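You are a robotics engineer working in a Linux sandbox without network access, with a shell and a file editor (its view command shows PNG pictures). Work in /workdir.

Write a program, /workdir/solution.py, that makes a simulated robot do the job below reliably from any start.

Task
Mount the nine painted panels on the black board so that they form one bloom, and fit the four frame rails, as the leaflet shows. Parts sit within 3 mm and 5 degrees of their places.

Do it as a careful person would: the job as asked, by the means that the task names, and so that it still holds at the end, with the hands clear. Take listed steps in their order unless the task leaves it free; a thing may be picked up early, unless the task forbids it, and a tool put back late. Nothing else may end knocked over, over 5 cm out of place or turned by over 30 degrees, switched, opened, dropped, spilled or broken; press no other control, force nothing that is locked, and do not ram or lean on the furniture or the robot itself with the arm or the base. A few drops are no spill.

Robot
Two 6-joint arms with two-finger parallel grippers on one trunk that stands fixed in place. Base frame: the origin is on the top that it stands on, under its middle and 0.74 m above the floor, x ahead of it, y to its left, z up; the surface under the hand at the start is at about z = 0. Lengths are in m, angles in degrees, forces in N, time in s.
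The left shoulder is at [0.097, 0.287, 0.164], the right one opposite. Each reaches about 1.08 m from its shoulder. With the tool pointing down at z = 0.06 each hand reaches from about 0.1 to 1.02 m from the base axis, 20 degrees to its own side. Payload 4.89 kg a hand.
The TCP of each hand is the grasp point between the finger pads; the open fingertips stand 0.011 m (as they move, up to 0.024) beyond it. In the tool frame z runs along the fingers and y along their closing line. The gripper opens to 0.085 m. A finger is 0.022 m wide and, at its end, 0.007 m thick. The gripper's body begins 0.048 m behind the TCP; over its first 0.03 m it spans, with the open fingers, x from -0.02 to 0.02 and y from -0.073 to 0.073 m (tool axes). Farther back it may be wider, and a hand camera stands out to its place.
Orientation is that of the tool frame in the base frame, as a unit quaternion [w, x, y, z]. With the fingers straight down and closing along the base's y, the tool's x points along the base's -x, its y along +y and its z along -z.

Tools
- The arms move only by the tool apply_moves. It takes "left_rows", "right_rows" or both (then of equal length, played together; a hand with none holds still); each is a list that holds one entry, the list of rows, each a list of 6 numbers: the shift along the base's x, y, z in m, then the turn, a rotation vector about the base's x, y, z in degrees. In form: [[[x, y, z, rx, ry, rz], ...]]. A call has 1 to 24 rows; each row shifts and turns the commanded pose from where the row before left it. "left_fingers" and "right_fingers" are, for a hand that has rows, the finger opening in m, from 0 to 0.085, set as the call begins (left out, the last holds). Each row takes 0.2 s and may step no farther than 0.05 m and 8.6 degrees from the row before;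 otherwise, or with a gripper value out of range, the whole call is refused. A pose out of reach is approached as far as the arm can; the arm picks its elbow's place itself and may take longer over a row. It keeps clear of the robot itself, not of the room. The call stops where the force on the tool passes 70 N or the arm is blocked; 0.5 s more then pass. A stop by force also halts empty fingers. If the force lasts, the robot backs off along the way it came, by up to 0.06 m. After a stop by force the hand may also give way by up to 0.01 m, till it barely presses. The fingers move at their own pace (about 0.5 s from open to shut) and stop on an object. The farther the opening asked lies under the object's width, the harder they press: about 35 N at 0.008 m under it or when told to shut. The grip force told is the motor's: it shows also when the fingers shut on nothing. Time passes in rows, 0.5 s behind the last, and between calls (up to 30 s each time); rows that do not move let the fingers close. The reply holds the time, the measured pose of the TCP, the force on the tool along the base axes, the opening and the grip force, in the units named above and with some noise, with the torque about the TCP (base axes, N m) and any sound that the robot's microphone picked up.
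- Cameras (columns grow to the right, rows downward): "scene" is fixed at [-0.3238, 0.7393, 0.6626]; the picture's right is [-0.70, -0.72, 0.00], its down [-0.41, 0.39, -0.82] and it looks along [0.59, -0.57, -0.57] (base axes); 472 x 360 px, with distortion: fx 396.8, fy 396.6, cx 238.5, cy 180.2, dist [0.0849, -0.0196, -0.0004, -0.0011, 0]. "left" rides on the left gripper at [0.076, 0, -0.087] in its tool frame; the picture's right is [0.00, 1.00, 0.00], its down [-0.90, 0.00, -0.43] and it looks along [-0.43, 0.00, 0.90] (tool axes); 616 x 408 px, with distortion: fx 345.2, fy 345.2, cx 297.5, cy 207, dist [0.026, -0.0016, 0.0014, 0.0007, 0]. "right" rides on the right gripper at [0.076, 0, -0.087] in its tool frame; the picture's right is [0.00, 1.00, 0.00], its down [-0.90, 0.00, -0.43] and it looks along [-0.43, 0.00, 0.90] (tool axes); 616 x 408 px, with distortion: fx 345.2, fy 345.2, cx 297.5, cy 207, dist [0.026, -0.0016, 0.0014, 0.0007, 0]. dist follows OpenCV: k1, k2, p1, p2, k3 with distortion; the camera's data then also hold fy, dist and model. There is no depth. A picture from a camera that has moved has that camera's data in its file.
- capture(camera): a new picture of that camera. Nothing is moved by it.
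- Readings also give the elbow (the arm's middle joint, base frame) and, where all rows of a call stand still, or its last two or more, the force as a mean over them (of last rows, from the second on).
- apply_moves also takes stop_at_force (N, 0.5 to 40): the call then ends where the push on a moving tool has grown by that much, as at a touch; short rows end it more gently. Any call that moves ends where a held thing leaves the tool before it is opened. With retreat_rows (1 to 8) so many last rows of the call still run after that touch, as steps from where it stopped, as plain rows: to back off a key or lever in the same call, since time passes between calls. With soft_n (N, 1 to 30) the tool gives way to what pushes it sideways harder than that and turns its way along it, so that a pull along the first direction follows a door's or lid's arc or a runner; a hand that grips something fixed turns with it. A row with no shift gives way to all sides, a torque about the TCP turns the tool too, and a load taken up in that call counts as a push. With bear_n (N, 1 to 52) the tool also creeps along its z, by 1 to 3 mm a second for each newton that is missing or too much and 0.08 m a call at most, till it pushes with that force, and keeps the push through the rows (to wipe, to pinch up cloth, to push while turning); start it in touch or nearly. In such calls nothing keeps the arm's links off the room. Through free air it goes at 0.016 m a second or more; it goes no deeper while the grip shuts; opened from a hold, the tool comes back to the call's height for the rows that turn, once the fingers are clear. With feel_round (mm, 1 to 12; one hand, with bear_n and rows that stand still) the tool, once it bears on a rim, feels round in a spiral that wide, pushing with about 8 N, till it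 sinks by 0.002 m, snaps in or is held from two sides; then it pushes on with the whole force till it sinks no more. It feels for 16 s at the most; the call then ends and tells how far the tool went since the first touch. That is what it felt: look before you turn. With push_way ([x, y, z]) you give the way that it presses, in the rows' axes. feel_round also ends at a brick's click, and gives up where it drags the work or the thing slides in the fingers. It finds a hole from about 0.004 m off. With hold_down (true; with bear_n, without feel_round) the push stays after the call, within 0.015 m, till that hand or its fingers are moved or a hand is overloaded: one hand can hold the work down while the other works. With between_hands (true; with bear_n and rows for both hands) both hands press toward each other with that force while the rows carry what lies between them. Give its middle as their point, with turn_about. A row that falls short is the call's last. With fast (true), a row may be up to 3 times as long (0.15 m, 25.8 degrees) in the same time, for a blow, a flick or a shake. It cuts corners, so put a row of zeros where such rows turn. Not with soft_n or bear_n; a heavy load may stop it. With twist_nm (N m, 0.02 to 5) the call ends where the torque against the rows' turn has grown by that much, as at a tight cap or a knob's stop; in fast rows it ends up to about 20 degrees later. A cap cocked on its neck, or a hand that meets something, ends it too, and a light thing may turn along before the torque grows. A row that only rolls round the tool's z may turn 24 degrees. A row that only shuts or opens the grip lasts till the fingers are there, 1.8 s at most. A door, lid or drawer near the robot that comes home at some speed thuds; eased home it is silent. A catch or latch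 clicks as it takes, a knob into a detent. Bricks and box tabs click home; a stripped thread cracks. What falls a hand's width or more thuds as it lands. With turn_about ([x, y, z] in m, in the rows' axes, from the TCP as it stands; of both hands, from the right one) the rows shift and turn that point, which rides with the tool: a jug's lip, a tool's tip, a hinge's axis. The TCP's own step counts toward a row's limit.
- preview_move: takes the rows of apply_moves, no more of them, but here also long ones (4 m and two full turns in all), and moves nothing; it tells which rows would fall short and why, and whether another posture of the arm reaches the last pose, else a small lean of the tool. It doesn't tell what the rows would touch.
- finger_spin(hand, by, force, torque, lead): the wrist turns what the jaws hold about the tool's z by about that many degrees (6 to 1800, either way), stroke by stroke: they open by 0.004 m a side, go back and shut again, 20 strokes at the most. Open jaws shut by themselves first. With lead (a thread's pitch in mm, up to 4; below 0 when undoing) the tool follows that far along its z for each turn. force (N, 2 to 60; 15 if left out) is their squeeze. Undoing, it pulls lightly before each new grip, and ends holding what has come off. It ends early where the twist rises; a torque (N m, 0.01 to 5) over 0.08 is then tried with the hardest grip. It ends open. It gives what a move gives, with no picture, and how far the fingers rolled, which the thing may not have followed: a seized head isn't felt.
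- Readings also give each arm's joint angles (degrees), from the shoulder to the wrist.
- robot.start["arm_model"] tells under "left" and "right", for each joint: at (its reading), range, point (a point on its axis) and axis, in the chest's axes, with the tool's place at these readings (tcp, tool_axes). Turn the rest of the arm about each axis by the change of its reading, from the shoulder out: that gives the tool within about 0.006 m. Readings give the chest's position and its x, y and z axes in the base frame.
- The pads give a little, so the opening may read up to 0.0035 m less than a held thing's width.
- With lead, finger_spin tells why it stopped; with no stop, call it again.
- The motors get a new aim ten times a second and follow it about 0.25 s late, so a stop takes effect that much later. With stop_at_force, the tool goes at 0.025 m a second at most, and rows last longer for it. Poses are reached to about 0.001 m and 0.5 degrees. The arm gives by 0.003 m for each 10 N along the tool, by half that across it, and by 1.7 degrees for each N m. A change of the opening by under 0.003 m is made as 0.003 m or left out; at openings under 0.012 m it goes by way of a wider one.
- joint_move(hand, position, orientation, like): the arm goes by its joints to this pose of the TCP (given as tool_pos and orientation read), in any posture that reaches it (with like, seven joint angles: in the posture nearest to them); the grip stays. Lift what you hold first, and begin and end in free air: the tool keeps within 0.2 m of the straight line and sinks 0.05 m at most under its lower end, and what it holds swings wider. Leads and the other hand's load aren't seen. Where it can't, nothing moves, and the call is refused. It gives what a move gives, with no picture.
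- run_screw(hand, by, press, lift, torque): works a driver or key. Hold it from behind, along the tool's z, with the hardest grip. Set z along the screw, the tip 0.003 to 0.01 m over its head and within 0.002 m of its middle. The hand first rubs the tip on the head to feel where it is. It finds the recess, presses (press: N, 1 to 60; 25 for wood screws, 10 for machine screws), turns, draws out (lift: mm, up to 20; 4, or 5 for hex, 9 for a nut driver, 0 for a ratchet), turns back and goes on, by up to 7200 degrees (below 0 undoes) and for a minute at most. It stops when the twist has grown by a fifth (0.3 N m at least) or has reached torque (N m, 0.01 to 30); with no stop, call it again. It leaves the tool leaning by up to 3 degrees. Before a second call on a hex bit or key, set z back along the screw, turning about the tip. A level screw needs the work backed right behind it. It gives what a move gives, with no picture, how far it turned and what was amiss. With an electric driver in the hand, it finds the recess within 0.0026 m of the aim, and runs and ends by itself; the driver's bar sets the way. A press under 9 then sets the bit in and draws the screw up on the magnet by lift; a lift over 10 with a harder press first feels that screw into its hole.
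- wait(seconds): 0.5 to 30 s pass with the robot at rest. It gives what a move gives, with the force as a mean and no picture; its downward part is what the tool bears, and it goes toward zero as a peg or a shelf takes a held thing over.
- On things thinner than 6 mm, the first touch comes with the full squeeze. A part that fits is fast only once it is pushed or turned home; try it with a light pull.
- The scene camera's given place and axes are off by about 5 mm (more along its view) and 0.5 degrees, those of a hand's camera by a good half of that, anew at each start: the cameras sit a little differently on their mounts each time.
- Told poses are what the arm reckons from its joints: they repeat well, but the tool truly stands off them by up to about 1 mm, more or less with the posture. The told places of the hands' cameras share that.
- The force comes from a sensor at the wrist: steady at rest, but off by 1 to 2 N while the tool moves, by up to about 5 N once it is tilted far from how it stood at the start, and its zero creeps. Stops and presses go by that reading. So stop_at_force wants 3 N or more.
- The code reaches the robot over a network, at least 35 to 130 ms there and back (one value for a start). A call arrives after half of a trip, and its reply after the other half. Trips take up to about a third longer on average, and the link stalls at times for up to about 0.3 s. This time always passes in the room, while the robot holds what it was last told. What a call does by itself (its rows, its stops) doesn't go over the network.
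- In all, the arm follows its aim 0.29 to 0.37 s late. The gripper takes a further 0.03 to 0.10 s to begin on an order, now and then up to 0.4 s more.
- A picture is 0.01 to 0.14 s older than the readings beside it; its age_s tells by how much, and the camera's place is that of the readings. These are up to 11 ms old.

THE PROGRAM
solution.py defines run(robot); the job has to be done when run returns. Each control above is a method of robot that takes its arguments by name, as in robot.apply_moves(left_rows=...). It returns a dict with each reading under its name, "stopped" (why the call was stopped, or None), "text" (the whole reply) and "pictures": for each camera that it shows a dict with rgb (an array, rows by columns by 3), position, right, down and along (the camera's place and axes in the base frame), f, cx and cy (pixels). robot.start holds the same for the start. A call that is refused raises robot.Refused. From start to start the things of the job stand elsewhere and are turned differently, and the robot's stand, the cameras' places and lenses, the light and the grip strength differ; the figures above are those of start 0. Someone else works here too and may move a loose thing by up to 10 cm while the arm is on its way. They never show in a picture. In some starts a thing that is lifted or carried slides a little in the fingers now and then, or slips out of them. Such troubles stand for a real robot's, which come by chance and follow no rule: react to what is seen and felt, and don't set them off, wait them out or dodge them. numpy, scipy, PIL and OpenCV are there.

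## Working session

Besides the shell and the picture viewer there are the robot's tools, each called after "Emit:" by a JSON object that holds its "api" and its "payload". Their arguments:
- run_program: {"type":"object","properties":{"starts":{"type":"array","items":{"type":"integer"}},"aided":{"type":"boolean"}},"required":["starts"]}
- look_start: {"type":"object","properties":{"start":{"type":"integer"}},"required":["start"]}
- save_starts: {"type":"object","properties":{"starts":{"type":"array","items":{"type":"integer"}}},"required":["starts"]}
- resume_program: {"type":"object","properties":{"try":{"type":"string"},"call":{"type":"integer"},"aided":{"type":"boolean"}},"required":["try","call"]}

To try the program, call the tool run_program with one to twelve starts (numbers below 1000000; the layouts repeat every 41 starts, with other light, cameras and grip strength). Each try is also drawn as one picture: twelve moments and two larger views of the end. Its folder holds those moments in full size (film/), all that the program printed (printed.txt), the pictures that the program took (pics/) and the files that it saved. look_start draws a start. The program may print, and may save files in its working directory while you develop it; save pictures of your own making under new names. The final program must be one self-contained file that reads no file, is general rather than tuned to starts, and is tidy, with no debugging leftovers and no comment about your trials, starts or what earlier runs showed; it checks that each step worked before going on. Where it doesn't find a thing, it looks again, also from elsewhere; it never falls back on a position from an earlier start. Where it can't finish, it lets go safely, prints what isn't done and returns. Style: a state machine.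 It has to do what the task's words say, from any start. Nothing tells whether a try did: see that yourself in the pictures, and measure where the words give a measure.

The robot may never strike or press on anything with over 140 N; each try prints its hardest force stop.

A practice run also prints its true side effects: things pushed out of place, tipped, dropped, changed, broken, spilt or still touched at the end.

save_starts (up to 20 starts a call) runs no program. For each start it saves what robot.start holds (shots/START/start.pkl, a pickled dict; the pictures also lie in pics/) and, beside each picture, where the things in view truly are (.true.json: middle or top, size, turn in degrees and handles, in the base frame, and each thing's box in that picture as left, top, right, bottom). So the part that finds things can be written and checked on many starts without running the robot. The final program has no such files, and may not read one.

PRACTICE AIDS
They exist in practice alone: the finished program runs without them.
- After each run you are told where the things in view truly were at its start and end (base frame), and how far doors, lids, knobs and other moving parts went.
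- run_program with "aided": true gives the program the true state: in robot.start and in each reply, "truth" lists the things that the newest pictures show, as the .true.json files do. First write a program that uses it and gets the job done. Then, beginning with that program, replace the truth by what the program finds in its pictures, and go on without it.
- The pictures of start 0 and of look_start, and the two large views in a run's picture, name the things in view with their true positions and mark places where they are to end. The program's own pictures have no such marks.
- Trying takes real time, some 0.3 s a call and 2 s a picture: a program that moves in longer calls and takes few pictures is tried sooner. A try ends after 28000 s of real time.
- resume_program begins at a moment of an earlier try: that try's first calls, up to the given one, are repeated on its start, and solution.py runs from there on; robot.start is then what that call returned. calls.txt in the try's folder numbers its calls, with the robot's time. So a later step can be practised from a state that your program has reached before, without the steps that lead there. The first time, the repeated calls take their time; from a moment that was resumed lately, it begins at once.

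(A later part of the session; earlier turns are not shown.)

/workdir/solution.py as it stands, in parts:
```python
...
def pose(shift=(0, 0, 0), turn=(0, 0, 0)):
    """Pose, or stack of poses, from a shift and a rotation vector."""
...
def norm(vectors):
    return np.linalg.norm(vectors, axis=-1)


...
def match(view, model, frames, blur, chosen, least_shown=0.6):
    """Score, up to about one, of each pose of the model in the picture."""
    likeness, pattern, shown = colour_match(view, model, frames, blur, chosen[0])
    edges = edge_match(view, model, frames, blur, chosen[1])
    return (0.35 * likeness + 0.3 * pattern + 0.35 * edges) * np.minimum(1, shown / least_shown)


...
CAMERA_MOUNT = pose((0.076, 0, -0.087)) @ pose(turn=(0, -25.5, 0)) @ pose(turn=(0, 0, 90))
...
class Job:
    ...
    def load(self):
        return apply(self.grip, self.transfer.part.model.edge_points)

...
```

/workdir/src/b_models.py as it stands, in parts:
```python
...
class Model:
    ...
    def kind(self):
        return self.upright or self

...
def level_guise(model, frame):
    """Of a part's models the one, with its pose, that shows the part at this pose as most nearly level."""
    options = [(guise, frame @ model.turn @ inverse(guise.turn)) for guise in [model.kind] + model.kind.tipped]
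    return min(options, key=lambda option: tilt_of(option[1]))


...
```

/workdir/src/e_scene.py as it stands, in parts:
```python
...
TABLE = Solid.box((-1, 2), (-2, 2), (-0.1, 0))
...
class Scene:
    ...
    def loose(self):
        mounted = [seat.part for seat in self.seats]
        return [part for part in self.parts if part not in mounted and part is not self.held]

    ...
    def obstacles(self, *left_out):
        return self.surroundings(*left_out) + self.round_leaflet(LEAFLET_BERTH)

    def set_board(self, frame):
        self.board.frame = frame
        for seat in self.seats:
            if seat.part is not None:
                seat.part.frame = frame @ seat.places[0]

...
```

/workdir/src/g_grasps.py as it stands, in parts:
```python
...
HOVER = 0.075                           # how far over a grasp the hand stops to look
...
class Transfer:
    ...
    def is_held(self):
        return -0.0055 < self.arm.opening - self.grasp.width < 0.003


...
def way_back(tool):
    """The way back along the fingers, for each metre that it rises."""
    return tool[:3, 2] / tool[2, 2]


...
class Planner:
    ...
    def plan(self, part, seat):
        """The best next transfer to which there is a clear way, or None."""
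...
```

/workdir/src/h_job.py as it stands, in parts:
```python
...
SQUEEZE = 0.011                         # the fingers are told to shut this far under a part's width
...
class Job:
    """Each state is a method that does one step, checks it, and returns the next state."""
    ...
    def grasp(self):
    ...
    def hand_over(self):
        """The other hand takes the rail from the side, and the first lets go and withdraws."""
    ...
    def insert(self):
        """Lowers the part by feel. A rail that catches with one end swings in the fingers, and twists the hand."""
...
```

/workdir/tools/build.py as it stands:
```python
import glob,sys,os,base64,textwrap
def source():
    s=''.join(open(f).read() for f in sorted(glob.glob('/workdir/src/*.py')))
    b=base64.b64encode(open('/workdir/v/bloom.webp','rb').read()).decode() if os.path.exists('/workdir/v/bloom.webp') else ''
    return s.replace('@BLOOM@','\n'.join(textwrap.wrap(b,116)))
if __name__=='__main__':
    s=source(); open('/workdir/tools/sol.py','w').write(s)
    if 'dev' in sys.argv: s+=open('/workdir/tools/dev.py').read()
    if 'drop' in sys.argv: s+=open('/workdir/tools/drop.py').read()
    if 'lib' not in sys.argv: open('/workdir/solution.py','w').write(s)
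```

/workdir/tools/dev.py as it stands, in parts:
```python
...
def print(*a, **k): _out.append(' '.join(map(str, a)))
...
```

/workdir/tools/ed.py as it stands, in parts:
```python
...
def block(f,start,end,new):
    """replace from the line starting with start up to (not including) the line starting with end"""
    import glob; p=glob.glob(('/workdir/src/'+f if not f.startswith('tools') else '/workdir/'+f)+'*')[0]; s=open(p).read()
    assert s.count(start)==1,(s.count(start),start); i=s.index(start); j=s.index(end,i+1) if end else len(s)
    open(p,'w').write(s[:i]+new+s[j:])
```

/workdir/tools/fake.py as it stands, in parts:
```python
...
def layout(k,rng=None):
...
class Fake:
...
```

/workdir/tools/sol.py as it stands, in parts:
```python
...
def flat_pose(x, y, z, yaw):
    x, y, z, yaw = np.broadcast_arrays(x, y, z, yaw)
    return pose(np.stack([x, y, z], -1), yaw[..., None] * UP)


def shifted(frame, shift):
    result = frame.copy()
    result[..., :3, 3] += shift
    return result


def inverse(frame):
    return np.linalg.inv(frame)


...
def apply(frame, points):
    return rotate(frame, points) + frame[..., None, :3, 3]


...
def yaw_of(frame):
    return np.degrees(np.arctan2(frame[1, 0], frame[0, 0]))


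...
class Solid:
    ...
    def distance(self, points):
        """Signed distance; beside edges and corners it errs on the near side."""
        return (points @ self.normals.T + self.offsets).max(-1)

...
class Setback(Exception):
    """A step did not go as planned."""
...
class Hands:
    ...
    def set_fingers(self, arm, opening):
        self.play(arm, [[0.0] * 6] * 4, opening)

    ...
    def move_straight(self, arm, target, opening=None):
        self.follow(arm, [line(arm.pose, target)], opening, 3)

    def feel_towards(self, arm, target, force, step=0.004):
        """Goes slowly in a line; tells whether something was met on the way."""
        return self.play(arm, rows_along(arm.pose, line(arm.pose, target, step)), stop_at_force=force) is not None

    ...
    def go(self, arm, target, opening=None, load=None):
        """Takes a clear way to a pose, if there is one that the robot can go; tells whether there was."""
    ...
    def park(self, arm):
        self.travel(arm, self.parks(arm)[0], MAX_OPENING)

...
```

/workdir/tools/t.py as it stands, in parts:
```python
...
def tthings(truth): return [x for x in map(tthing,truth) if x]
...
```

```bash
cd /workdir; cat src/e_scene.py; cat tools/ed.py tools/tr.sh tools/dr.sh tools/fakeall.sh
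```

```text
# ---------------------------------------------------------------- what lies where

TABLE = Solid.box((-1, 2), (-2, 2), (-0.1, 0))
TALLEST, LEAFLET_BERTH = LEAFLET_HEIGHT + 0.01, 0.014
TABLE_PLACES = grid(spread(-0.06, 0.8, 0.006), spread(-0.7, 1.15, 0.006), (0,))
PANELS, SHORT_RAILS, LONG_RAILS = range(3)      # the leaflet's steps
BOARD_PLAY = np.array([0.0015, 0.0015, 0, 0, 0, 0.7])
FOUND, STILL_THERE = 0.68, 0.58         # scores of a match
UPRIGHT_ODDS, CERTAIN = 40, 150         # of edge evidence


@dataclass(eq=False)
class Seat:
    """A part's place, in the board frame."""
    name: str
    model: Model
    places: list            # more than one where the part fits either way round
    entry: float            # how far above its seat the part meets its block or pins
    step: int               # of the leaflet
    rank: int = 0           # within a step, seats of a lower rank are best filled first
    outward: np.ndarray = None      # for a rail: the side on which it leaves the other rails most room
    part: "Thing" = None
    tries: int = 0


@dataclass(eq=False)
class Thing:
    model: Model
    frame: np.ndarray = None            # where it was last seen
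    missing: bool = True
    detail: float = 0.0                 # pixels a metre in the picture that placed it
    tumbled: bool = False               # it may lie at any height and tilt, and on any face
    evidence: dict = field(default_factory=dict)        # for a rail: how well the pictures bear out each model

    def solids(self):
        return [] if self.frame is None else [solid.at(self.frame) for solid in self.model.solids]

    def points(self, frame=None):
        return apply(self.frame if frame is None else frame, self.model.edge_points)

    def frame_as(self, model):
        return shifted(self.frame, (model.half[2] - self.model.half[2]) * UP)

    def note(self, frame, view):
        self.frame, self.missing, self.detail = frame, False, view.pixels_per_metre(frame[:3, 3])


def kit_seats():
    """The seats in the leaflet's order. Corners go first and the middle last, to leave room for the fingers."""
    panels, short_rail, long_rail = kit_models()
    seats = []
    for (row, column), model in panels.items():
        place = pose((ROWS[row][0], COLUMNS[column][0], BOARD_TOP + PANEL_HEIGHT / 2))
        seats.append(Seat(model.name, model, [place], BLOCK_TOP - BOARD_TOP, PANELS, (row == 1) + (column == 1)))
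    height = BOARD_TOP + RAIL_HEIGHT / 2
    for name, side in (("left", 1), ("right", -1)):
        places = [flat_pose(0, side * PINS[1], height, yaw) for yaw in (0, 180)]
        seats.append(Seat(f"{name} short rail", short_rail, places, RAIL_HEIGHT, SHORT_RAILS, outward=side * Y_AXIS))
    for name, side in (("far", 1), ("near", -1)):
        places = [flat_pose(side * PINS[0], 0, height, yaw) for yaw in (90, -90)]
        seats.append(Seat(f"{name} long rail", long_rail, places, RAIL_HEIGHT / 2, LONG_RAILS, outward=side * X_AXIS))
    return seats


def leeway_for(model, shift, lift=0.0):
    """Leeway that lets the ends of a model move about as far as its middle."""
    swing = np.degrees(np.array([lift, lift, 0.8 * shift]) / np.r_[model.half[1::-1], norm(model.half[:2])])
    return np.r_[shift, shift, lift, np.minimum(swing, 12)]


def is_raised(model, frame):
    return frame[2, 3] > model.half[2] + 0.001 or tilt_of(frame) > 0.5


class Scene:
    """The board, the parts and the things in the way, as the pictures have shown them."""

    def __init__(self, arms):
        self.bases = [arm.base for arm in arms] + [POST_SOLID]
        self.seats = kit_seats()
        self.parts = [Thing(seat.model) for seat in self.seats]
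        self.board, self.leaflet, self.clock = Thing(board_model()), Thing(leaflet_model()), Thing(clock_model())
        self.held = None

    def loose(self):
        mounted = [seat.part for seat in self.seats]
        return [part for part in self.parts if part not in mounted and part is not self.held]

    def missing(self):
        return [part for part in self.loose() if part.missing]

    def rail_kinds(self):
        return [seat.model for seat in self.seats if seat.part is None and seat.step != PANELS]

    def guises(self, part):
        """The models that may show a part: a rail may be of either kind, and what has tumbled may be tipped."""
        kinds = [part.model.kind] if part.model.patterned else dict.fromkeys(self.rail_kinds())
        return [model for kind in kinds for model in [kind] + kind.tipped * part.tumbled]

    def solids(self, *left_out):
        things = [self.board, self.leaflet, self.clock] + self.parts
        return [solid for thing in things if thing not in left_out for solid in thing.solids()]

    def surroundings(self, *left_out):
        """The solids but the leaflet, the table, the robot's bases, and the space that has not been looked at."""
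        if self.leaflet.missing:
            unknown = Solid.box((-1, 2), (-2, 2), (0, TALLEST))
        else:
            unknown = Solid.box((0.2, 1), (-2, -0.46), (0, TALLEST)).at(self.board.frame)
        return self.solids(self.held, self.leaflet, *left_out) + self.bases + [TABLE, unknown]

    def round_leaflet(self, berth):
        return [solid.grown(berth) for solid in self.leaflet.solids()]

    def obstacles(self, *left_out):
        return self.surroundings(*left_out) + self.round_leaflet(LEAFLET_BERTH)

    def set_board(self, frame):
        self.board.frame = frame
        for seat in self.seats:
            if seat.part is not None:
                seat.part.frame = frame @ seat.places[0]

    def place_board(self, view):
        """Measures where the board has slid to in its cleats, on its own edges and those of the parts on it."""
        things = [self.board] + [seat.part for seat in self.seats if seat.part is not None]
        usual, steps = view.arm.board, np.zeros(6)
        for reach in (4.0, 2.0):
            self.set_board(nudged(usual, steps))
            measured = [(inverse(self.board.frame) @ thing.frame,
                         measure_edges(view, thing.model, thing.frame, reach, self.solids(thing)))
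                        for thing in things]
            misfit = lambda s: np.concatenate([edge_misfit(view, view.frame, nudged(usual, s) @ place, edges)
                                               for place, edges in measured])
            steps = solve_robustly(misfit, np.array([0.001, 0.001, 0.0005, 0, 0, 0.3]))
        self.set_board(nudged(usual, np.clip(steps, -BOARD_PLAY, BOARD_PLAY)))

    def observe(self, view):
        """Brings the scene up to date with a picture."""
        if self.board.missing:
            self.find_fixture(view, self.board, self.likely_places(view, self.board.model, 0.004, 150))
        if self.board.missing:
            return
        ahead, aside, _ = (TABLE_PLACES - self.board.frame[:3, 3]).T
        if self.leaflet.missing:
            behind = TABLE_PLACES[(ahead > 0.2) & (np.abs(aside) < 0.3)]
            self.find_fixture(view, self.leaflet, behind[::2], np.arange(-30.0, 31, 3))
        if self.clock.missing:
            beside = TABLE_PLACES[np.abs(aside) > 0.2]
            in_picture = np.abs(view.project(beside) - view.lens[:2, 2]) < view.lens[:2, 2]
            self.find_fixture(view, self.clock, beside[in_picture.all(1)])
        if not self.clock.missing:
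            view.cover(self.clock.solids()[0])
        for part in self.loose():
            if not part.missing:
                self.follow(view, part)
        wanted = self.missing()
        self.find_parts(view, [model.kind for part in wanted for model in self.guises(part)])
        if any(not part.missing and not part.model.patterned for part in wanted):
            self.find_parts(view, self.rail_kinds())        # a rail that lies close beside one just found
        self.find_parts(view, [model for part in wanted for model in part.model.kind.tipped])

    def likely_places(self, view, model, blur, count, floor=0.0, explained=()):
        """Places for the origin of a model where the picture has the colour of its middle."""
        radii = np.where(model.skin_normals[:, 2] > 0.5, norm(model.skin_points[:, :2]), np.inf)
        middle = radii < max(0.014, radii.min() + 0.004)
        height = model.skin_points[middle, 2].mean()
        rest = 0 if model is self.board.model else model.half[2]
        tops, eye = TABLE_PLACES + (floor + rest + height) * UP, view.frame[:3, 3]
        if floor > 0:
            tops = tops[(np.abs(tops - self.board.frame[:3, 3])[:, :2] < BOARD_HALF + 0.02).all(1)]
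        tops = tops[(norm(tops - eye) < 0.65) & view.sees(tops, self.leaflet.solids())]
        for solid in explained:
            tops = tops[~solid.hides(eye + (tops - eye) * eye[2] / (eye[2] - tops[:, 2:]), eye, 0.001)]
        if not len(tops):
            return tops
        seen = sample(view.layer("colour", blur * view.pixels_per_metre(tops.mean(0))), view.project(tops))
        difference = norm((seen - model.skin_colours[-1, middle].mean(0)) * [0.4, 1, 1])
        return tops[np.argsort(difference)[:count]] - height * UP

    def find_fixture(self, view, thing, places, turns=None):
        """Notes the best fit, if it is good. The leaflet's front edge only places it if a corner shows too."""
        model, others = thing.model, self.solids(thing)
        fits = [refine(view, model, frame, leeway_for(model, 0.005), others)
                for frame in search(view, model, places, turns)]
        frame, score = max(fits, key=lambda fit: fit[1], default=(None, 0))
        if score > FOUND and thing is self.leaflet:
            front = apply(frame, model.edge_points[model.edge_points[:, 2] < 0.001])
            shown = view.sees(front).mean()
            score = score if shown == 1 else with_ends(view, model, frame, score, others, max) * (shown > 0.75)
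        if score > FOUND:
            thing.note(frame, view)

    def shown(self, view, part):
        """The share of a part's top that the picture must show."""
        return view.sees(apply(part.frame, part.model.skin_points), self.solids(part)).mean()

    def follow(self, view, part):
        """Checks that a part is still where it was, and places it better if this picture is closer."""
        detail = view.pixels_per_metre(part.frame[:3, 3])
        if detail < 600 or self.shown(view, part) < 0.65:
            return
        leeway = leeway_for(part.model, 0.003, 0.004 * is_raised(part.model, part.frame))
        frame, score = refine(view, part.model, part.frame, leeway, self.solids(part))
        if score < STILL_THERE:
            part.missing = detail > 0.6 * part.detail
        elif detail > 0.8 * part.detail:
            part.note(frame, view)
        if not part.missing and not part.model.patterned and np.ptp(sorted(part.evidence.values())[-2:]) < CERTAIN:
            self.weigh(view, part)

    def find_parts(self, view, models):
        """Searches the picture for missing parts in these guises; the best fit takes a place."""
        wanted = self.missing()
        others = self.solids(*wanted)
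        known = [part for part in self.parts if not part.missing]
        rails = [solid for part in known if not part.model.patterned for solid in part.solids()]
        kin = lambda model: [part for part in self.missing() if model in self.guises(part)]
        fits = []
        for model in filter(kin, dict.fromkeys(models)):
            tumbled = any(part.tumbled for part in kin(model))
            guesses = [part.frame for part in wanted if part.model is model and part.frame is not None
                       and self.shown(view, part) > 0.65]
            for floor in (0, BLOCK_TOP, PIN_TOP)[:3 if tumbled else 1]:
                if model.patterned and not model.is_tipped:
                    guesses += search(view, model, self.likely_places(view, model, 0.008, 600, floor), None, 3, 0.85)
                else:
                    places = self.likely_places(view, model, 0.003, 600, floor, rails if floor == 0 else ())
                    guesses += search(view, model, places, None, 4 if model.is_tipped else 8, 0.85)
            fits += [(*self.fit(view, model, frame, others, tumbled), model) for frame in guesses]
        taken = [part.frame for part in known]
        for frame, score, model in sorted(fits, key=lambda fit: -fit[1]):
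            is_block = model.is_tipped and self.board_shows(view, model, frame)
            if score > FOUND and self.is_vacant(model, frame, taken) and not is_block:
                taken.append(frame)
                shift = lambda part: 9 if part.frame is None else norm(part.frame[:3, 3] - frame[:3, 3])
                part = min(kin(model), key=shift, default=None)
                if part is not None:
                    part.model, part.evidence = model, {}
                    part.note(frame, view)
        for part in wanted:
            if not part.missing and not part.model.patterned:
                self.weigh(view, part)

    def weigh(self, view, rail):
        """Adds what a picture tells of a rail's kind and of the face that it lies on, and sorts the rails anew."""
        others = self.solids(rail)
        for model in self.guises(rail):
            frame, _ = self.fit(view, model, rail.frame_as(model), others, rail.tumbled)
            evidence = edge_evidence(view, model, self.exact(view, model, frame, others), others)
            rail.evidence[model] = rail.evidence.get(model, 0) + evidence + UPRIGHT_ODDS * (not model.is_tipped)
        rails = [part for part in self.loose() if not part.model.patterned]

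        def likeliest(part, kind):
            return max((part.evidence.get(model, 0), -index, model)
                       for index, model in enumerate(self.guises(part)) if model.kind is kind)

        sortings = [list(map(likeliest, rails, kinds)) for kinds in itertools.permutations(self.rail_kinds())]
        for part, (_, _, model) in zip(rails, max(sortings, key=lambda sorting: sum(each[0] for each in sorting))):
            part.frame, part.model = None if part.frame is None else part.frame_as(model), model

    def fit(self, view, model, frame, others, tumbled=False):
        """The best pose near a guess, and its score. A tumbled part is taken to lie flat if it can."""
        leeway = leeway_for(model, 0.004, 0.005 * tumbled)
        if model.patterned:
            frame, score = refine(view, model, frame, leeway, others, least_shown=0.85, tries=100 + 100 * tumbled)
        else:
            frame, _ = refine(view, model, frame, leeway, others, blurs=(0.003, 0.0016))
            frame, score = refine(view, model, slide_along(view, model, frame, others, 0.85), leeway / 2, others, 0.85)
            score = with_ends(view, model, frame, score, others)
        if tumbled and score > 0.45:
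            flat = laid_flat(view, model, frame)
            gap = min((solid.distance(apply(flat, model.edge_points)).min() for solid in others), default=1)
            if gap > -0.002:
                flat, flat_score = self.fit(view, model, flat, others)
                if flat_score > score - (0.04 if gap < 0.005 else 0.15):        # a tilted part leans on something
                    return flat, flat_score
        return frame, score

    def fit_in_seat(self, view, part, seat_frame):
        """The pose and score of a part that ought to be in its seat; another pose has to fit clearly better."""
        model, others = part.model, self.solids(part)
        frame, score = refine(view, model, seat_frame, leeway_for(model, 0.001, 0.0004), others)
        if not model.patterned:
            score = with_ends(view, model, frame, score, others)
        loose, loose_score = self.fit(view, model, seat_frame, others, tumbled=True)
        if loose_score > score + 0.03:
            return polish(view, model, loose, leeway_for(model, 0.002, 0.002), others), loose_score
        return polish(view, model, frame, leeway_for(model, 0.001, 0.0005), others), score

    def is_vacant(self, model, frame, taken):
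        """Whether a part could lie there: not where another one does, nor inside the board or the leaflet."""
        inner = apply(frame, model.skin_points * [0.8, 0.6, 0])
        parts = [solid.grown(-0.004) for part in self.parts if not part.missing for solid in part.solids()]
        if any(solid.distance(inner).min() < 0 for solid in self.board.solids()[:1] + self.leaflet.solids() + parts):
            return False
        return all((np.abs(apply(inverse(frame), other[:3, 3])) > model.half * [1, 1, 1.3]).any() for other in taken)

    def board_shows(self, view, model, frame):
        """Whether the picture shows edges of the board that a part at this pose would hide."""
        board, cover = self.board, [solid.at(frame).grown(0.001) for solid in model.solids]
        hidden = np.setdiff1d(*(unhidden(view, board.model, board.frame, solids)[1] for solids in ((), cover)))
        return edge_match(view, board.model, board.frame[None], 0.001, hidden)[0] > 0.6

    def exact(self, view, model, frame, others):
        leeway = leeway_for(model, 0.002, 0.003 * is_raised(model, frame)) + [0, 0, 0.0002, 0, 0, 0]
        return polish(view, model, frame, leeway, others)

    def confirm(self, view, part):
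        """Places a part exactly; a panel is also tried in other turns, and on other faces if it has tumbled."""
        others = self.solids(part)
        guesses = [(part.model, part.frame)]
        if part.model.patterned:
            guesses = [(model, part.frame_as(model) @ pose(turn=turn * UP))
                       for model in self.guises(part) for turn in (0, 90, 180, 270)]
        fits = [(*self.fit(view, model, frame, others, part.tumbled), model) for model, frame in guesses]
        frame, score, model = max(fits, key=lambda fit: fit[1])
        if score > FOUND:
            part.frame, part.model = frame, model
        part.frame = self.exact(view, part.model, part.frame, others)
def sub(f,*pairs):
    p='/workdir/src/'+f if not f.startswith('tools') else '/workdir/'+f
    import glob; p=glob.glob(p+'*')[0]; s=open(p).read()
    for a,b in zip(pairs[::2],pairs[1::2]):
        assert s.count(a)==1,(s.count(a),a)
        s=s.replace(a,b)
    open(p,'w').write(s)
def block(f,start,end,new):
    """replace from the line starting with start up to (not including) the line starting with end"""
    import glob; p=glob.glob(('/workdir/src/'+f if not f.startswith('tools') else '/workdir/'+f)+'*')[0]; s=open(p).read()
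    assert s.count(start)==1,(s.count(start),start); i=s.index(start); j=s.index(end,i+1) if end else len(s)
    open(p,'w').write(s[:i]+new+s[j:])
#!/bin/bash
# compact trace: tools/tr.sh run [from] [to]
awk -v a=${2:-0} -v b=${3:-99999} '{n=$1+0; if ($0 ~ /^ *[0-9]+ +[0-9]+s/) cur=n; if (cur>=a && cur<=b) print}' runs/$1*/trace.txt | sed -e 's/  */ /g' -e 's/\[ /[/g' -e 's/ \]/]/g' -e 's/ cpu 0\.[0-9]//' | grep -v 'choose>plan' | cut -c1-${W:-170}
#!/bin/bash
W=${W:-200} /workdir/tools/tr.sh "$@" | grep -v "insert>\|grasp>lift\|check_entry>release\|align>insert\|recover>let_go\|let_go>choose\|verify>choose\|choose>seek\|carry: dropped" | sed -e 's/missing | //' -e 's/ | [ls]\[.*//' -e 's/ open 0.0[0-9]* out 0.000 rel 0.0//'
cd /workdir; export OMP_NUM_THREADS=1; python3 tools/build.py lib
(timeout 550 python3 tools/fake.py $(seq 0 2 40) > v/f0.txt 2>&1 &  sleep 3; timeout 550 python3 tools/fake.py $(seq 1 2 40) > v/f1.txt 2>&1; wait); sort -n v/f0.txt v/f1.txt | cut -c1-260
```

```bash
cd /workdir; cat > /tmp/e.py <<'E'
import sys; sys.path.insert(0,'/workdir/tools')
from ed import *
block('h_job','    def hand_over(self):','    def measure_grip','''    def hand_over(self):
        """The other hand takes the rail from the side, and the first lets go and withdraws."""
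        hands, giver, then = self.hands, self.transfer.arm, self.transfer.then
        frame, opening = giver.pose @ self.grip, then.grasp.width + 0.026
        tool = frame @ then.grasp.tool
        before = shifted(tool, 0.05 * way_back(tool))
        if not hands.go(then.arm, before, opening):
            raise Setback(f"no clear way for the {then.arm.name} arm")
        if not hands.feel_towards(then.arm, tool, 7, 0.006):
            hands.set_fingers(then.arm, then.grasp.width - SQUEEZE)
        if not then.is_held():
            hands.set_fingers(then.arm, opening)
            hands.move_straight(then.arm, before)
            hands.park(then.arm)
            raise Setback(f"the other hand did not get hold of {then.part.model.name}")
        hands.set_fingers(giver, self.transfer.grasp.width + 0.02)
        self.transfer, self.grip = then, inverse(then.arm.pose) @ frame
        hands.move_straight(giver, shifted(giver.pose, HOVER * way_back(giver.pose)))
        hands.park(giver)
        return self.carry

''')
E
python3 /tmp/e.py; python3 tools/build.py dev; cd tools; python3 -c "import sol"; cd ..; awk 'length>120{print FILENAME": "FNR}' src/*.py; cat tools/fake.py | head -80; cat tools/t.py; cat tools/replay.py; bash tools/dr.sh 026_start445 480 600
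```

```text
# kinematic stand-in for the robot: checks planning only (scene filled from saved truth)
from t import *
import sol, types
BOARDS={2:(.332,-.07),8:(.332,.53),9:(.332,.03),17:(.332,.43),21:(.332,-.07),24:(.332,-.07),30:(.332,-.07),33:(.332,.53)}
def layout(k,rng=None):
    allt={}
    for kk in (k,k+41,k+82):
        for f in glob.glob(f'/workdir/shots/{kk}/pics/*.true.json'):
            for t in json.load(open(f))['things']: allt[t['name'],tuple(t['centre'])]=t
    TT=tthings(allt.values())
    if not any(m is BOARD for m,f in TT): TT.append((BOARD,flat_pose(*BOARDS[k],0,0)))
    b=[f for m,f in TT if m is BOARD][0]
    if not any(m is CLOCK for m,f in TT): TT.append((CLOCK,shifted(b,[.005,-.46,0])))
    if not any(m is LEAF for m,f in TT): TT.append((LEAF,shifted(b,[.3,0,0])))
    rng=rng or np.random.default_rng(k)
    def put(m):
        while True:
            f=flat_pose(rng.uniform(.02,.6),b[1,3]+(rng.uniform(-.1,.48) if m.patterned else rng.uniform(-.38,-.1)),m.half[2],rng.uniform(-180,180) if m.patterned else rng.normal(0,6))
            P=apply(f,m.edge_points)
            if min(s.at(g).distance(P).min() for mm,g in TT for s in mm.solids)>(.02 if m.patterned else .006) and min(norm(P[:,:2]-[.06,y]).min() for y in(.42,-.42))>.12 and norm(P[:,:2]).min()>.09: return f
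    for m in list(PAN.values())+[SHORT,LONG]:
        while sum(mm is m for mm,f in TT)<(1 if m.patterned else 2): TT.append((m,put(m)))
    return TT
class Fake:
    class Refused(Exception): pass
    def __init__(s,k):
        s.start=start(k); s.p={h:Arm(h,s.start).pose for h in('left','right')}; s.w={'left':.085,'right':.085}; s.rows=0; s.job=None
    def apply_moves(s,**kw):
        h='left' if 'left_rows' in kw else 'right'
        for r in kw[h+'_rows'][0]:
            assert norm(np.array(r[:3]))<=.05 and norm(np.array(r[3:]))<=8.6,r
            p=s.p[h][:3,3]+r[:3]; s.p[h]=pose(turn=r[3:])@s.p[h]; s.p[h][:3,3]=p; s.rows+=1
        if h+'_fingers' in kw:
            s.w[h]=kw[h+'_fingers']; T=s.job.transfer
            if T and abs(s.w[h]-T.grasp.width+SQUEEZE)<1e-6: s.w[h]=T.grasp.width
        r={'stopped':None}
        for h,p in s.p.items(): r.update({h+'_tool_pos':p[:3,3].copy(),h+'_orientation':np.roll(Rotation.from_matrix(p[:3,:3]).as_quat(),1),h+'_width':s.w[h],h+'_ft_torque':[0,0,0],h+'_contact_force':[0,0,0]})
        return r
    def preview_move(s,**kw): return {'text':'every row is in reach'}
def simulate(k,TT=None,verbose=False):
    TT=TT or layout(k); R=Fake(k); J=Job(R); R.job=J; S=J.scene; out=[]
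    def fill(things):
        for m,f in TT:
            for t in things:
                if t.model.name==m.name and t.frame is None: t.frame=f.copy(); t.missing=False; break
    def look(arm): return types.SimpleNamespace(tool=arm.pose.copy(),arm=arm)
    def observe(view):
        fill([S.board,S.leaflet,S.clock]+S.parts) if S.board.frame is None else None
        for p in S.parts: p.missing=False
    def calibrate(arm):
        spots = apply(S.board.frame, grid((-0.04, 0.04), (-0.05, 0.05), (BOARD_TOP,)))
        found = [J.hands.free_viewpoints(arm, spot, (0.2, 0.27), (10.0, 25.5, 38.0)) for spot in spots]
        tools, slants = (np.concatenate(column) for column in zip(*found))
        n=sum(J.hands.go_and_look([(arm,t)]) is not None for t in in_touring_order(arm, varied(tools, np.abs(slants - 25.5) / 40, 6)))
        if n<6: out.append(f'cal{arm.name[0]}{n}')
        if n>=3: arm.board=S.board.frame
        return []
    J.hands.look=look; S.observe=observe; J.hands.calibrate=calibrate; J.measure_grip=lambda *a:setattr(J.transfer.part,"frame",J.transfer.arm.pose@J.grip); S.place_board=lambda v:None; J.sits=lambda *a,**k:True; S.confirm=lambda *a:None; J.inspect=lambda:J.finish
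    sol.polish=lambda v,m,f,*a:f; sol.refine=lambda v,m,f,*a,**k:(f,1)
    plan=J.planner.plan
    def p(part,seat):
        T=plan(part,seat)
        if T: out.append(f"{T.arm.name[0].upper()}{T.part.model.name[-1] if T.part.model.patterned else T.part.model.name[0]}"+(f"t{np.degrees(np.arccos(-T.grasp.tool[2,2])):.0f}" if T.grasp.tool[2,2]>-.999 else '')+(f'o{norm(T.pick.way_out)*1000:.0f}' if norm(T.pick.way_out) else '')+('' if T.seat else '~')+('!' if T.grasp.cost-np.degrees(np.arccos(-T.grasp.tool[2,2]))/10>3.9 else ''))
        return T
    J.planner.plan=p
    msgs=[]; sol.print=lambda *a:msgs.append(' '.join(map(str,a)))
    t=time.time(); J.run()
    print(k,S.board.frame[:2,3],f'{time.time()-t:.0f}s rows {R.rows}',' '.join(out),[m for m in msgs if 'All panels' not in m][:5],flush=True)
    return J
if __name__=='__main__':
    for k in map(int,sys.argv[1:]): simulate(k)
import sys; sys.path.insert(0,'/workdir/tools')
import build; open('/workdir/tools/sol.py','w').write(build.source())
from sol import *
from lg import load,bgr,mont
import pickle,json,glob,time,re
np.set_printoptions(precision=3,suppress=True,linewidth=170)
def start(k): return pickle.load(open(f'/workdir/shots/{k}/start.pkl','rb'))
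def draw(view,items,scale=1.5,mask=True,others=()):
    im=cv2.cvtColor((view.rgb*view.balance).clip(0,255).astype(np.uint8),cv2.COLOR_RGB2BGR)
    im=cv2.resize(im,None,fx=scale,fy=scale,interpolation=cv2.INTER_CUBIC)
    if mask:
        c,_=cv2.findContours(cv2.resize(view.clear,None,fx=scale,fy=scale).round().astype(np.uint8),cv2.RETR_LIST,cv2.CHAIN_APPROX_SIMPLE); cv2.drawContours(im,c,-1,(0,255,255),1)
    for it in items:
        m,f=it[:2]; ch=unhidden(view,m,f,others)[1]; ch=ch[edge_weights(m,eyes_in(view,f[None]))[0,ch]>0]
        for u in view.project(m.edge_points[ch],f):
            if np.abs(u).max()<5000: cv2.circle(im,tuple(np.round(((u+.5)*scale-.5)*16).astype(int)),14,(255,0,255),-1,cv2.LINE_AA,4)
        if len(it)>2:
            u=view.project(np.zeros((1,3)),f)[0]*scale
            if np.abs(u).max()<5000: cv2.putText(im,it[2],tuple(u.astype(int)),0,.45,(0,0,0),3); cv2.putText(im,it[2],tuple(u.astype(int)),0,.45,(255,255,255),1)
    return im
SIZES={(round(w*1000),round(d*1000)):(r,c) for r,(x,d) in enumerate(ROWS) for c,(y,w) in enumerate(COLUMNS)}
def tpanel(t): return SIZES[round(t['size'][0]*1000),round(t['size'][1]*1000)],flat_pose(*t['centre'],t['yaw']+90)
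PAN,SHORT,LONG=kit_models(); BOARD,CLOCK,LEAF=board_model(),clock_model(),leaflet_model()
def tthing(t):
    n=t['name']; c=t['centre']
    if n=='painted panel': rc,f=tpanel(t); return PAN[rc],f
    if n=='short frame rail': return SHORT,flat_pose(*c,t['yaw'])
    if n=='long frame rail': return LONG,flat_pose(*c,t['yaw'])
    if n=='back board': return BOARD,flat_pose(c[0],c[1],0,t['yaw']+90)
    if n=='poured clock face': return CLOCK,flat_pose(c[0],c[1],0,0)
    if n=='framing leaflet': return LEAF,flat_pose(c[0],c[1],0,t['yaw']+90)
def tthings(truth): return [x for x in map(tthing,truth) if x]
def views(run,k,cal=None):
    L=load(run); arms={h:Arm(h,start(k)) for h in('left','right')}; V=[]
    if cal: arms['left'].correction,arms['left'].board=pickle.load(open(cal,'rb'))
    for e in L:
        a=arms[e['cam']]; a.opening=e.get('opening',.085); v=View(e['pic'],a); tc=v.table_colour()
        if tc is not None: v.balance=np.float32(TABLE_RGB/tc)
        V.append(v)
    return L,V
def unpack(e):
    e=dict(e)
    if 'pictures' in e: e['pictures']={c:{k:(cv2.imdecode(v,1) if k=='rgb' else v) for k,v in p.items()} for c,p in e['pictures'].items()}
    return e
def runviews(run,only=None):
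    """dict call number -> View (with .truth), calibrations read from printed.txt"""
    d=glob.glob(f'/workdir/runs/{run}*')[0]; st,log=pickle.load(open(d+'/log.pkl','rb')); arms={h:Arm(h,st) for h in('left','right')}
    for l in open(d+('/trace.txt' if run>'012' else '/printed.txt')):
        m=re.match(r'\s+(left|right) (\[.*)',l)
        if m and 'none' not in l:
            x=np.array(re.findall(r'-?\d+\.\d*',m[2]),float).reshape(4,3); arms[m[1]].mount=(CAMERA_MOUNT if run>'012' else arms[m[1]].mount)@pose(x[0]/1000,x[1]); arms[m[1]].board=pose(x[2]/1000,x[3])
    V={}
    for i,(name,kw,e) in enumerate(log,1):
        if 'left_tool_pos' in e:
            for a in arms.values(): a.read(e)
        if name=='capture' and (only is None or i in only):
            a=arms[kw['camera']]; o=arms['left' if a.name=='right' else 'right']
            v=View(unpack(e)['pictures'][a.name],a,np.concatenate([a.links()[:4],o.links(),POST]),0.8*np.r_[LINK_RADII[:4],LINK_RADII,POST_RADII]); tc=v.table_colour()
            if tc is not None: a.balance=TABLE_RGB/tc
            v.balance=np.float32(a.balance); v.truth=e.get('truth'); v.cam=camera_pose(e['pictures'][a.name]); v.tc=tc; v.n=i; V[i]=v
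    return V
def sheet(V,items=lambda v:[],cols=3,scale=.85,out='/workdir/v/a.png'):
    ims=[]
    for v in V:
        im=draw(v,items(v),scale); cv2.putText(im,f'{v.n} {v.arm.name}',(6,16),0,.55,(0,0,255),2); ims.append(im)
    mont(ims,cols,1,out)
def plan_view(TT,label='',S=650,y0=None):
    b=[f for m,f in TT if m.name=='board'][0]; y0=b[1,3]+.55
    im=np.full((int(.85*S),int(1.15*S),3),235,np.uint8); px=lambda P:np.c_[(y0-P[:,1])*S,(.78-P[:,0])*S].round().astype(np.int32)
    for y in(.42,-.42): cv2.circle(im,tuple(px(np.array([[.06,y]]))[0]),int(.075*S),(90,90,90),-1)
    cv2.circle(im,tuple(px(np.zeros((1,2)))[0]),int(.045*S),(90,90,90),-1)
    for m,f in TT:
        for s in m.solids: cv2.polylines(im,[cv2.convexHull(px(s.at(f).corners))],True,(0,0,0),1)
        cv2.putText(im,m.name[-1] if m.patterned else m.name[0],tuple(px(f[None,:2,3])[0]+[-4,4]),0,.45,(0,0,255),1)
    cv2.putText(im,label,(5,20),0,.7,(255,0,0),2); return im
# replay a logged run through the current code up to call N (code must make the same calls); returns the Job
from t import *
import sol,os
class End(BaseException): pass
class Rep:
    class Refused(Exception): pass
    def __init__(s,run,n):
        s.start,s.log=pickle.load(open(glob.glob(f'/workdir/runs/{run}*')[0]+'/log.pkl','rb')); s.n=0; s.end=n
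    def __getattr__(s,name):
        if name.startswith('__'): raise AttributeError
        def call(**kw):
            if s.n>=s.end: raise End
            n,k,e=s.log[s.n]; s.n+=1
            if n!=name: print('DIVERGED',s.n,n,name); raise End
            return unpack(e)
        return call
def replay(run,n,cache=True):
    p=f'/tmp/job_{run}_{n}.pkl'
    if cache and os.path.exists(p): return pickle.load(open(p,'rb'))
    R=Rep(run,n); J=Job(R)
    try: J.run()
    except End: pass
    J.robot=J.hands.robot=None; pickle.dump(J,open(p,'wb')); return J
 497 964s cpu 1.4 plan>approach left panel 7 TIPPED3 at [0.352 0.162 0.01] w 0.038 tilt 40 cost 7.3 RELAY [0.35 0.16 0.009]
 497 971s cpu14.3 approach>choose err [8.4 4.5 7.3] -83.4 tilt 23.8/0
 503 971s plan>approach left panel 7 TIPPED1 at [0.359 0.165 0.016] w 0.033 tilt 50 cost 5.0 RELAY [0.35 0.16 0.009]
 STOP 507 stopped in row 7 (left hand): the arm was blocked (hand on something outside); the commanded pose is now the measured one
approach: the left arm did not get through: stopped in row 7 (left hand): the arm was blocked (hand on something outside); the commanded pose is now the measured one
 507 996s cpu 1.5 seek>choose panel 7 [0.352 0.159 0.009] yaw 1 err [0.5 -0.7 0.] 0.3 tilt 0.0/0
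 511 996s plan>approach left panel 7 at [0.352 0.159 0.009] w 0.038 tilt 0 cost 0.6055 SEAT
 511 1005s cpu 3.8 approach>grasp err [0. -0.4 -0.1] -0.0 tilt 0.0/0
 535 1033s plan>approach right short rail at [0.396 -0.192 0.011] w 0.018 tilt 0 cost 1.4055 SEAT
 535 1044s approach>grasp err [0.3 0.2 -0.1] -0.4 tilt 0.0/0
 DROPPED short rail 
 551 1065s cpu10.0 seek>choose short rail TIPPED1 [0.37 -0.205 0.009] yaw 12 err [0.8 0.8 -0.] 0.2 tilt 0.0/90
 555 1065s cpu 3.0 plan>approach left short rail TIPPED1 at [0.37 -0.205 0.009] w 0.022 tilt 0 cost 2.3 RELAY [0.29 -0.2 0.014]
 555 1096s cpu 2.3 approach>grasp err [0.4 0. -0.2] 0.2 tilt 0.0/90
 577 1126s cpu 9.9 seek>choose short rail TIPPED1 [0.29 -0.204 0.009] yaw -0 err [0.3 0.9 0.] -0.1 tilt 0.0/90
 581 1126s cpu 2.6 plan>approach left short rail TIPPED1 at [0.29 -0.204 0.009] w 0.022 tilt 0 cost 2.3 RELAY [0.26 -0.2 0.014]
 581 1144s cpu 2.3 approach>grasp err [-0.1 -0.2 -0.1] -0.0 tilt 0.0/90
 599 1183s cpu 9.6 seek>choose short rail TIPPED1 [0.26 -0.207 0.009] yaw 0 err [0.4 -0.1 0.] 0.2 tilt 0.0/90
```

```bash
cd /workdir; cat > tools/tipped.py <<'E'
# plan-only test: one part tipped at random places
from fake import *
def trial(k,seed,kind):
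    rng=np.random.default_rng(seed); TT=layout(k); R=Fake(k); J=Job(R); R.job=J; S=J.scene
    for m,f in TT:
        for t in [S.board,S.leaflet,S.clock]+S.parts:
            if t.model.name==m.name and t.frame is None: t.frame=f.copy(); t.missing=False; break
    for a in J.hands.arms: a.board=S.board.frame
    seats=[s for s in S.seats if s.model.patterned==(kind=='p')]
    if kind!='p':
        for s,p in zip(S.seats[:9],S.parts): s.part=p
        S.set_board(S.board.frame)
    seat=seats[rng.integers(len(seats))]; part=next(p for p in S.loose() if p.model is seat.model)
    g=seat.model.tipped[rng.integers(len(seat.model.tipped))]; f0=part.frame
    while True:
        f=flat_pose(f0[0,3]+rng.normal(0,.04),f0[1,3]+rng.normal(0,.04),g.half[2],yaw_of(f0)+rng.normal(0,25))
        if min(s.distance(apply(f,g.edge_points)).min() for s in S.obstacles(part) if s is not TABLE)>.006: break
    part.model,part.frame=g,f; out=f'{k} {seed} {g.name} T{g.kind.tipped.index(g)} {f[:2,3]}'
    for i in range(6):
        t=time.time(); T=J.planner.plan(part,seat)
        if T is None: out+=' NONE'; break
        tl=lambda T,fr:np.degrees(np.arccos(-(fr@T.grasp.tool)[2,2]))
        out+=f" | {time.time()-t:.0f}s {T.arm.name[0]} t{tl(T,T.part.frame):.0f}"+('' if T.part is part else ' OTHER')
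        if T.seat: out+=' SEAT'; break
        if T.then: out+=f' hand@{T.goal[:2,3]} t{tl(T,T.goal):.0f}/{tl(T.then,T.goal):.0f}'; T=T.then
        T.part.model,T.part.frame=level_guise(T.part.model,T.goal); m=T.part.model
        out+=f" >{T.goal[:2,3]} t{tl(T,T.goal):.0f} {'T%d'%m.kind.tipped.index(m) if m.is_tipped else 'up'} z{T.part.frame[2,3]-m.half[2]:.3f}"
    print(out,flush=True)
if __name__=='__main__':
    for k in map(int,sys.argv[2:]): trial(k,k,sys.argv[1])
E
cd tools; export OMP_NUM_THREADS=1; (timeout 500 python3 tipped.py r 0 2 3 8 9 17 20 33 > /tmp/r.txt 2>&1 & sleep 3; timeout 500 python3 tipped.py p 0 2 3 8 9 17 20 33 5 6 7 10 > /tmp/p.txt 2>&1; wait); cat /tmp/r.txt /tmp/p.txt
```

```text
0 0 long rail T1 [ 0.37  -0.142] | 6s l t0 hand@[ 0.38 -0.16] t45/45 >[ 0.38 -0.16] t0 up z0.000 | 0s r t0 SEAT
2 2 long rail T0 [ 0.401 -0.314] | 6s r t0 hand@[0.41 0.2 ] t45/45 >[0.41 0.2 ] t0 up z0.000 | 0s l t0 SEAT
3 3 long rail T0 [ 0.373 -0.148] | 6s l t0 hand@[0.38 0.26] t45/45 >[0.38 0.26] t0 up z0.000 | 0s l t0 SEAT
8 8 long rail T0 [0.356 0.312] | 5s l t0 hand@[0.14 0.17] t45/45 >[0.14 0.17] t0 up z0.000 | 0s l t10 SEAT
9 9 short rail T2 [ 0.408 -0.146] | 6s l t0 hand@[0.38 0.24] t45/45 >[0.38 0.24] t0 T0 z0.000 | 6s l t0 hand@[0.38 0.21] t45/45 >[0.38 0.21] t0 up z0.000 | 0s l t0 SEAT
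17 17 long rail T2 [0.297 0.194] | 5s l t0 hand@[0.17 0.07] t45/45 >[0.17 0.07] t0 T0 z0.000 | 5s l t0 hand@[0.17 0.07] t45/45 >[0.17 0.07] t0 up z0.000 | 0s l t0 SEAT
20 20 long rail T0 [ 0.302 -0.285] | 6s r t10 hand@[0.38 0.2 ] t46/45 >[0.38 0.2 ] t0 up z0.000 | 0s l t0 SEAT
33 33 long rail T1 [0.209 0.305] | 51s r t30 >[0.47 0.2 ] t30 T1 z0.000 | 5s l t0 hand@[0.47 0.23] t45/45 >[0.47 0.23] t0 up z0.000 | 0s l t0 SEAT
0 0 panel 8 T3 [0.33  0.359] | 1s l t50 >[0.32 0.26] t40 up z0.000 | 0s l t0 SEAT
2 2 panel 8 T1 [0.35  0.292] | 1s l t50 >[0.35 0.11] t40 up z-0.000 | 0s l t0 SEAT
3 3 panel 8 T0 [0.203 0.499] | 1s l t50 >[0.26 0.29] t40 up z-0.000 | 0s l t10 SEAT
8 8 panel 7 T1 [0.357 0.714] | 1s l t50 >[0.35 0.71] t40 up z0.000 | 0s l t0 SEAT
9 9 panel 4 T4 [ 0.496 -0.05 ] | 3s l t40 >[0.41 0.21] t50 T2 z0.000 | 1s l t50 >[0.38 0.21] t40 up z-0.000 | 0s l t0 SEAT
17 17 panel 7 T4 [0.192 0.693] | 1s l t40 >[0.29 0.61] t50 T3 z0.000 | 1s l t50 >[0.32 0.61] t40 up z0.000 | 0s l t10 SEAT
20 20 panel 9 T1 [0.23  0.162] | 3s l t0 >[0.29 0.11] t0 T1 z0.000 | 1s l t50 >[0.32 0.11] t40 up z0.000 | 0s r t0 SEAT
33 33 panel 8 T2 [0.112 0.918] | 1s l t50 >[0.23 0.71] t40 up z0.000 | 0s l t10 SEAT
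5 5 panel 7 T4 [0.532 0.403] | 2s l t40 >[0.5  0.33] t50 T0 z0.000 | 2s l t50 >[0.47 0.3 ] t40 up z0.000 | 0s l t0 SEAT
6 6 panel 5 T2 [0.486 0.132] | 2s l t50 >[0.41 0.21] t40 up z-0.000 | 0s l t0 SEAT
7 7 panel 9 T3 [0.494 0.044] | 3s l t0 >[0.38 0.21] t0 T3 z0.000 | 2s l t50 >[0.35 0.21] t40 up z0.000 | 0s l t0 SEAT
10 10 panel 7 T4 [0.4   0.536] | 2s l t40 >[0.5  0.28] t50 T0 z0.000 | 2s l t40 >[0.5  0.28] t50 up z0.000 | 0s l t0 SEAT
```

```bash
cd /workdir; python3 tools/build.py dev; sed -n 548,556p runs/026_start445/calls.txt | cut -c1-150
```

```text
548 1052.7 s preview_move
549 1056.1 s apply_moves
550 1058.1 s apply_moves
551 1059.5 s apply_moves
552 1059.7 s preview_move
553 1063.5 s apply_moves
554 1064.6 s wait
555 1064.8 s capture
556 1077.9 s preview_move
```

Emit:
{"api": "resume_program", "payload": {"try": "026_start445", "call": 553, "aided": true}}

```text
start 445: the program ran to its end; ended at 1119 s after 46 calls; force stops 0; side effects: none; picture: runs/030_start445/film.png
truly, at the start (base frame, m): painted panel middle [0.108, 0.003, 0.009], turned 164.0 degrees; painted panel middle [0.298, 0.453, 0.009], turned 40.0 degrees; painted panel middle [0.599, 0.197, 0.009], turned -35.0 degrees; painted panel middle [0.324, 0.171, 0.009], turned 94.0 degrees; painted panel middle [0.419, 0.292, 0.009], turned -20.0 degrees; painted panel middle [0.389, 0.209, 0.009], turned -94.0 degrees; painted panel middle [0.336, 0.34, 0.009], turned 161.0 degrees; painted panel middle [0.489, 0.216, 0.009], turned -103.0 degrees; short frame rail middle [0.396, -0.192, 0.011], turned -170.0 degrees; long frame rail middle [0.316, -0.253, 0.011], turned 2.0 degrees; short frame rail middle [0.332, -0.296, 0.011], turned 0.0 degrees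; long frame rail middle [0.359, -0.338, 0.011], turned 2.0 degrees; framing leaflet middle [0.66, -0.151, 0.133], turned -96.0 degrees; back board middle [0.332, -0.02, 0.016], turned -90.0 degrees
truly, at the end (base frame, m): painted panel middle [0.387, 0.045, 0.018], turned -90.0 degrees; painted panel middle [0.387, -0.015, 0.018], turned -90.0 degrees; painted panel middle [0.387, -0.081, 0.018], turned -90.0 degrees; painted panel middle [0.327, 0.045, 0.018], turned -90.0 degrees; painted panel middle [0.327, -0.015, 0.018], turned -90.0 degrees; painted panel middle [0.326, -0.08, 0.018], turned -90.0 degrees; painted panel middle [0.271, 0.045, 0.018], turned -90.0 degrees; painted panel middle [0.271, -0.016, 0.018], turned -90.0 degrees; painted panel middle [0.271, -0.081, 0.018], turned -90.0 degrees; short frame rail middle [0.369, -0.206, 0.009], turned -168.0 degrees; long frame rail middle [0.316, -0.253, 0.011], turned 2.0 degrees; short frame rail middle [0.332, -0.296, 0.011], turned 0.0 degrees; long frame rail middle [0.359, -0.338, 0.011], turned 2.0 degrees; poured clock face middle [0.337, -0.48, 0.034], turned -70.0 degrees; drying puck middle [0.337, -0.48, 0.015], turned -90.0 degrees
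44 calls 1118.8 s; misses 0 presses 0 | The board is nowhere to be seen. / Not done: panel 1, panel 2, panel 3, panel 4, panel 5, panel 6, panel 7, panel 8, panel 9,
```

```bash
cd /workdir; cat > tools/prime.py <<'E'
# python3 tools/prime.py RUN CALL [drop]: dev build that starts in the state of that moment
from t import *
import subprocess
run,call=sys.argv[1],int(sys.argv[2]); d=glob.glob(f'/workdir/runs/{run}*')[0]; st,log=pickle.load(open(d+'/log.pkl','rb'))
cal={}
for l in open(d+'/trace.txt'):
    m=re.match(r'\s+(left|right) (\[.*)',l)
    if m and 'none' not in l: cal[m[1]]=np.array(re.findall(r'-?\d+\.\d*',m[2]),float).reshape(4,3).tolist()
things={}
for name,kw,e in log[:call]:
    for t in e.get('truth') or []:
        key=(t['name'],tuple(t['size'])) if 'rail' not in t['name'] else (t['name'],t.get('id',tuple(np.round(np.array(t['centre'][:2])/.002))))
        things[key]=t
fixed=[(m.name,f.tolist()) for m,f in tthings(things.values()) if m in(CLOCK,LEAF)]
panels=[(m.name,f.tolist()) for m,f in tthings(things.values()) if m.name.startswith('panel')]
subprocess.run(['python3','/workdir/tools/build.py','dev']+sys.argv[3:])
open('/workdir/solution.py','a').write(f'''
def _prime(s):
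    S=s.scene
    for a in s.hands.arms:
        x={cal}.get(a.name)
        if x: x=np.array(x); a.mount=CAMERA_MOUNT@pose(x[0]/1000,x[1]); a.board=pose(x[2]/1000,x[3]); S.board.frame=a.board; S.board.missing=False
    for n,f in {fixed}:
        t=S.clock if n=='clock face' else S.leaflet; t.frame=np.array(f); t.missing=False
    for n,f in {panels}:
        p=next(p for p in S.parts if p.model.name==n); p.frame=np.array(f); p.missing=False; seat=next(x for x in S.seats if x.model is p.model)
        if norm(p.frame[:3,3]-(S.board.frame@seat.places[0])[:3,3])<.004: seat.part=p
        else: p.missing=p.tumbled=True
    for p in S.parts[9:]: p.tumbled=True
    return s.survey
_rise=Job.rise
Job.rise=lambda s:(_prime(s),_rise(s))[0]
''')
E
python3 tools/prime.py 026_start445 553; tail -12 solution.py | cut -c1-200
```

```text
        x={'left': [[1.005, 0.582, 0.754], [0.173, -0.047, 0.225], [332.04, -20.1, -0.0], [-0.0, -0.0, 0.009]], 'right': [[2.578, -3.024, -2.595], [-0.099, 0.077, -0.311], [331.914, -19.818, -0.0], [-
        if x: x=np.array(x); a.mount=CAMERA_MOUNT@pose(x[0]/1000,x[1]); a.board=pose(x[2]/1000,x[3]); S.board.frame=a.board; S.board.missing=False
    for n,f in [('leaflet', [[0.9945218953682732, 0.10452846326765347, 0.0, 0.66], [-0.10452846326765347, 0.9945218953682732, 0.0, -0.151], [0.0, 0.0, 0.9999999999999999, 0.0], [0.0, 0.0, 0.0, 1.0]]),
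        t=S.clock if n=='clock face' else S.leaflet; t.frame=np.array(f); t.missing=False
    for n,f in [('panel 2', [[1.0, 0.0, 0.0, 0.387], [0.0, 1.0, 0.0, -0.015], [0.0, 0.0, 1.0, 0.018], [0.0, 0.0, 0.0, 1.0]]), ('panel 3', [[1.0, 0.0, 0.0, 0.387], [0.0, 1.0, 0.0, -0.081], [0.0, 0.0, 1
        p=next(p for p in S.parts if p.model.name==n); p.frame=np.array(f); p.missing=False; seat=next(x for x in S.seats if x.model is p.model)
        if norm(p.frame[:3,3]-(S.board.frame@seat.places[0])[:3,3])<.004: seat.part=p
        else: p.missing=p.tumbled=True
    for p in S.parts[9:]: p.tumbled=True
    return s.survey
_rise=Job.rise
Job.rise=lambda s:(_prime(s),_rise(s))[0]
```

Emit:
{"api": "resume_program", "payload": {"try": "026_start445", "call": 553, "aided": true}}

```text
start 445: the program ran to its end; ended at 1369 s after 165 calls; force stops 0; side effects: none; picture: runs/031_start445/film.png
truly, at the start (base frame, m): painted panel middle [0.108, 0.003, 0.009], turned 164.0 degrees; painted panel middle [0.298, 0.453, 0.009], turned 40.0 degrees; painted panel middle [0.599, 0.197, 0.009], turned -35.0 degrees; painted panel middle [0.324, 0.171, 0.009], turned 94.0 degrees; painted panel middle [0.419, 0.292, 0.009], turned -20.0 degrees; painted panel middle [0.389, 0.209, 0.009], turned -94.0 degrees; painted panel middle [0.336, 0.34, 0.009], turned 161.0 degrees; painted panel middle [0.489, 0.216, 0.009], turned -103.0 degrees; short frame rail middle [0.396, -0.192, 0.011], turned -170.0 degrees; long frame rail middle [0.316, -0.253, 0.011], turned 2.0 degrees; short frame rail middle [0.332, -0.296, 0.011], turned 0.0 degrees; long frame rail middle [0.359, -0.338, 0.011], turned 2.0 degrees; framing leaflet middle [0.66, -0.151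, 0.133], turned -96.0 degrees; back board middle [0.332, -0.02, 0.016], turned -90.0 degrees
truly, at the end (base frame, m): painted panel middle [0.386, 0.044, 0.018], turned -90.0 degrees; painted panel middle [0.386, -0.015, 0.018], turned -90.0 degrees; painted panel middle [0.386, -0.081, 0.018], turned -90.0 degrees; painted panel middle [0.326, 0.044, 0.018], turned -90.0 degrees; painted panel middle [0.326, -0.016, 0.018], turned -90.0 degrees; painted panel middle [0.326, -0.081, 0.018], turned -90.0 degrees; painted panel middle [0.271, 0.044, 0.018], turned -91.0 degrees; painted panel middle [0.271, -0.016, 0.018], turned -90.0 degrees; painted panel middle [0.271, -0.081, 0.018], turned -90.0 degrees; short frame rail middle [0.331, 0.084, 0.02], turned -180.0 degrees; long frame rail middle [0.233, -0.021, 0.02], turned 90.0 degrees; short frame rail middle [0.331, -0.126, 0.02], turned 0.0 degrees; long frame rail middle [0.43, -0.021, 0.02], turned 90.0 degrees; back board middle [0.331, -0.021, 0.016], turned -90.0 degrees; framing leaflet middle [0.66, -0.151, 0.133], turned -96.0 degrees
163 calls 1368.7 s; misses 0 presses 0 | All panels and rails are seated.
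```

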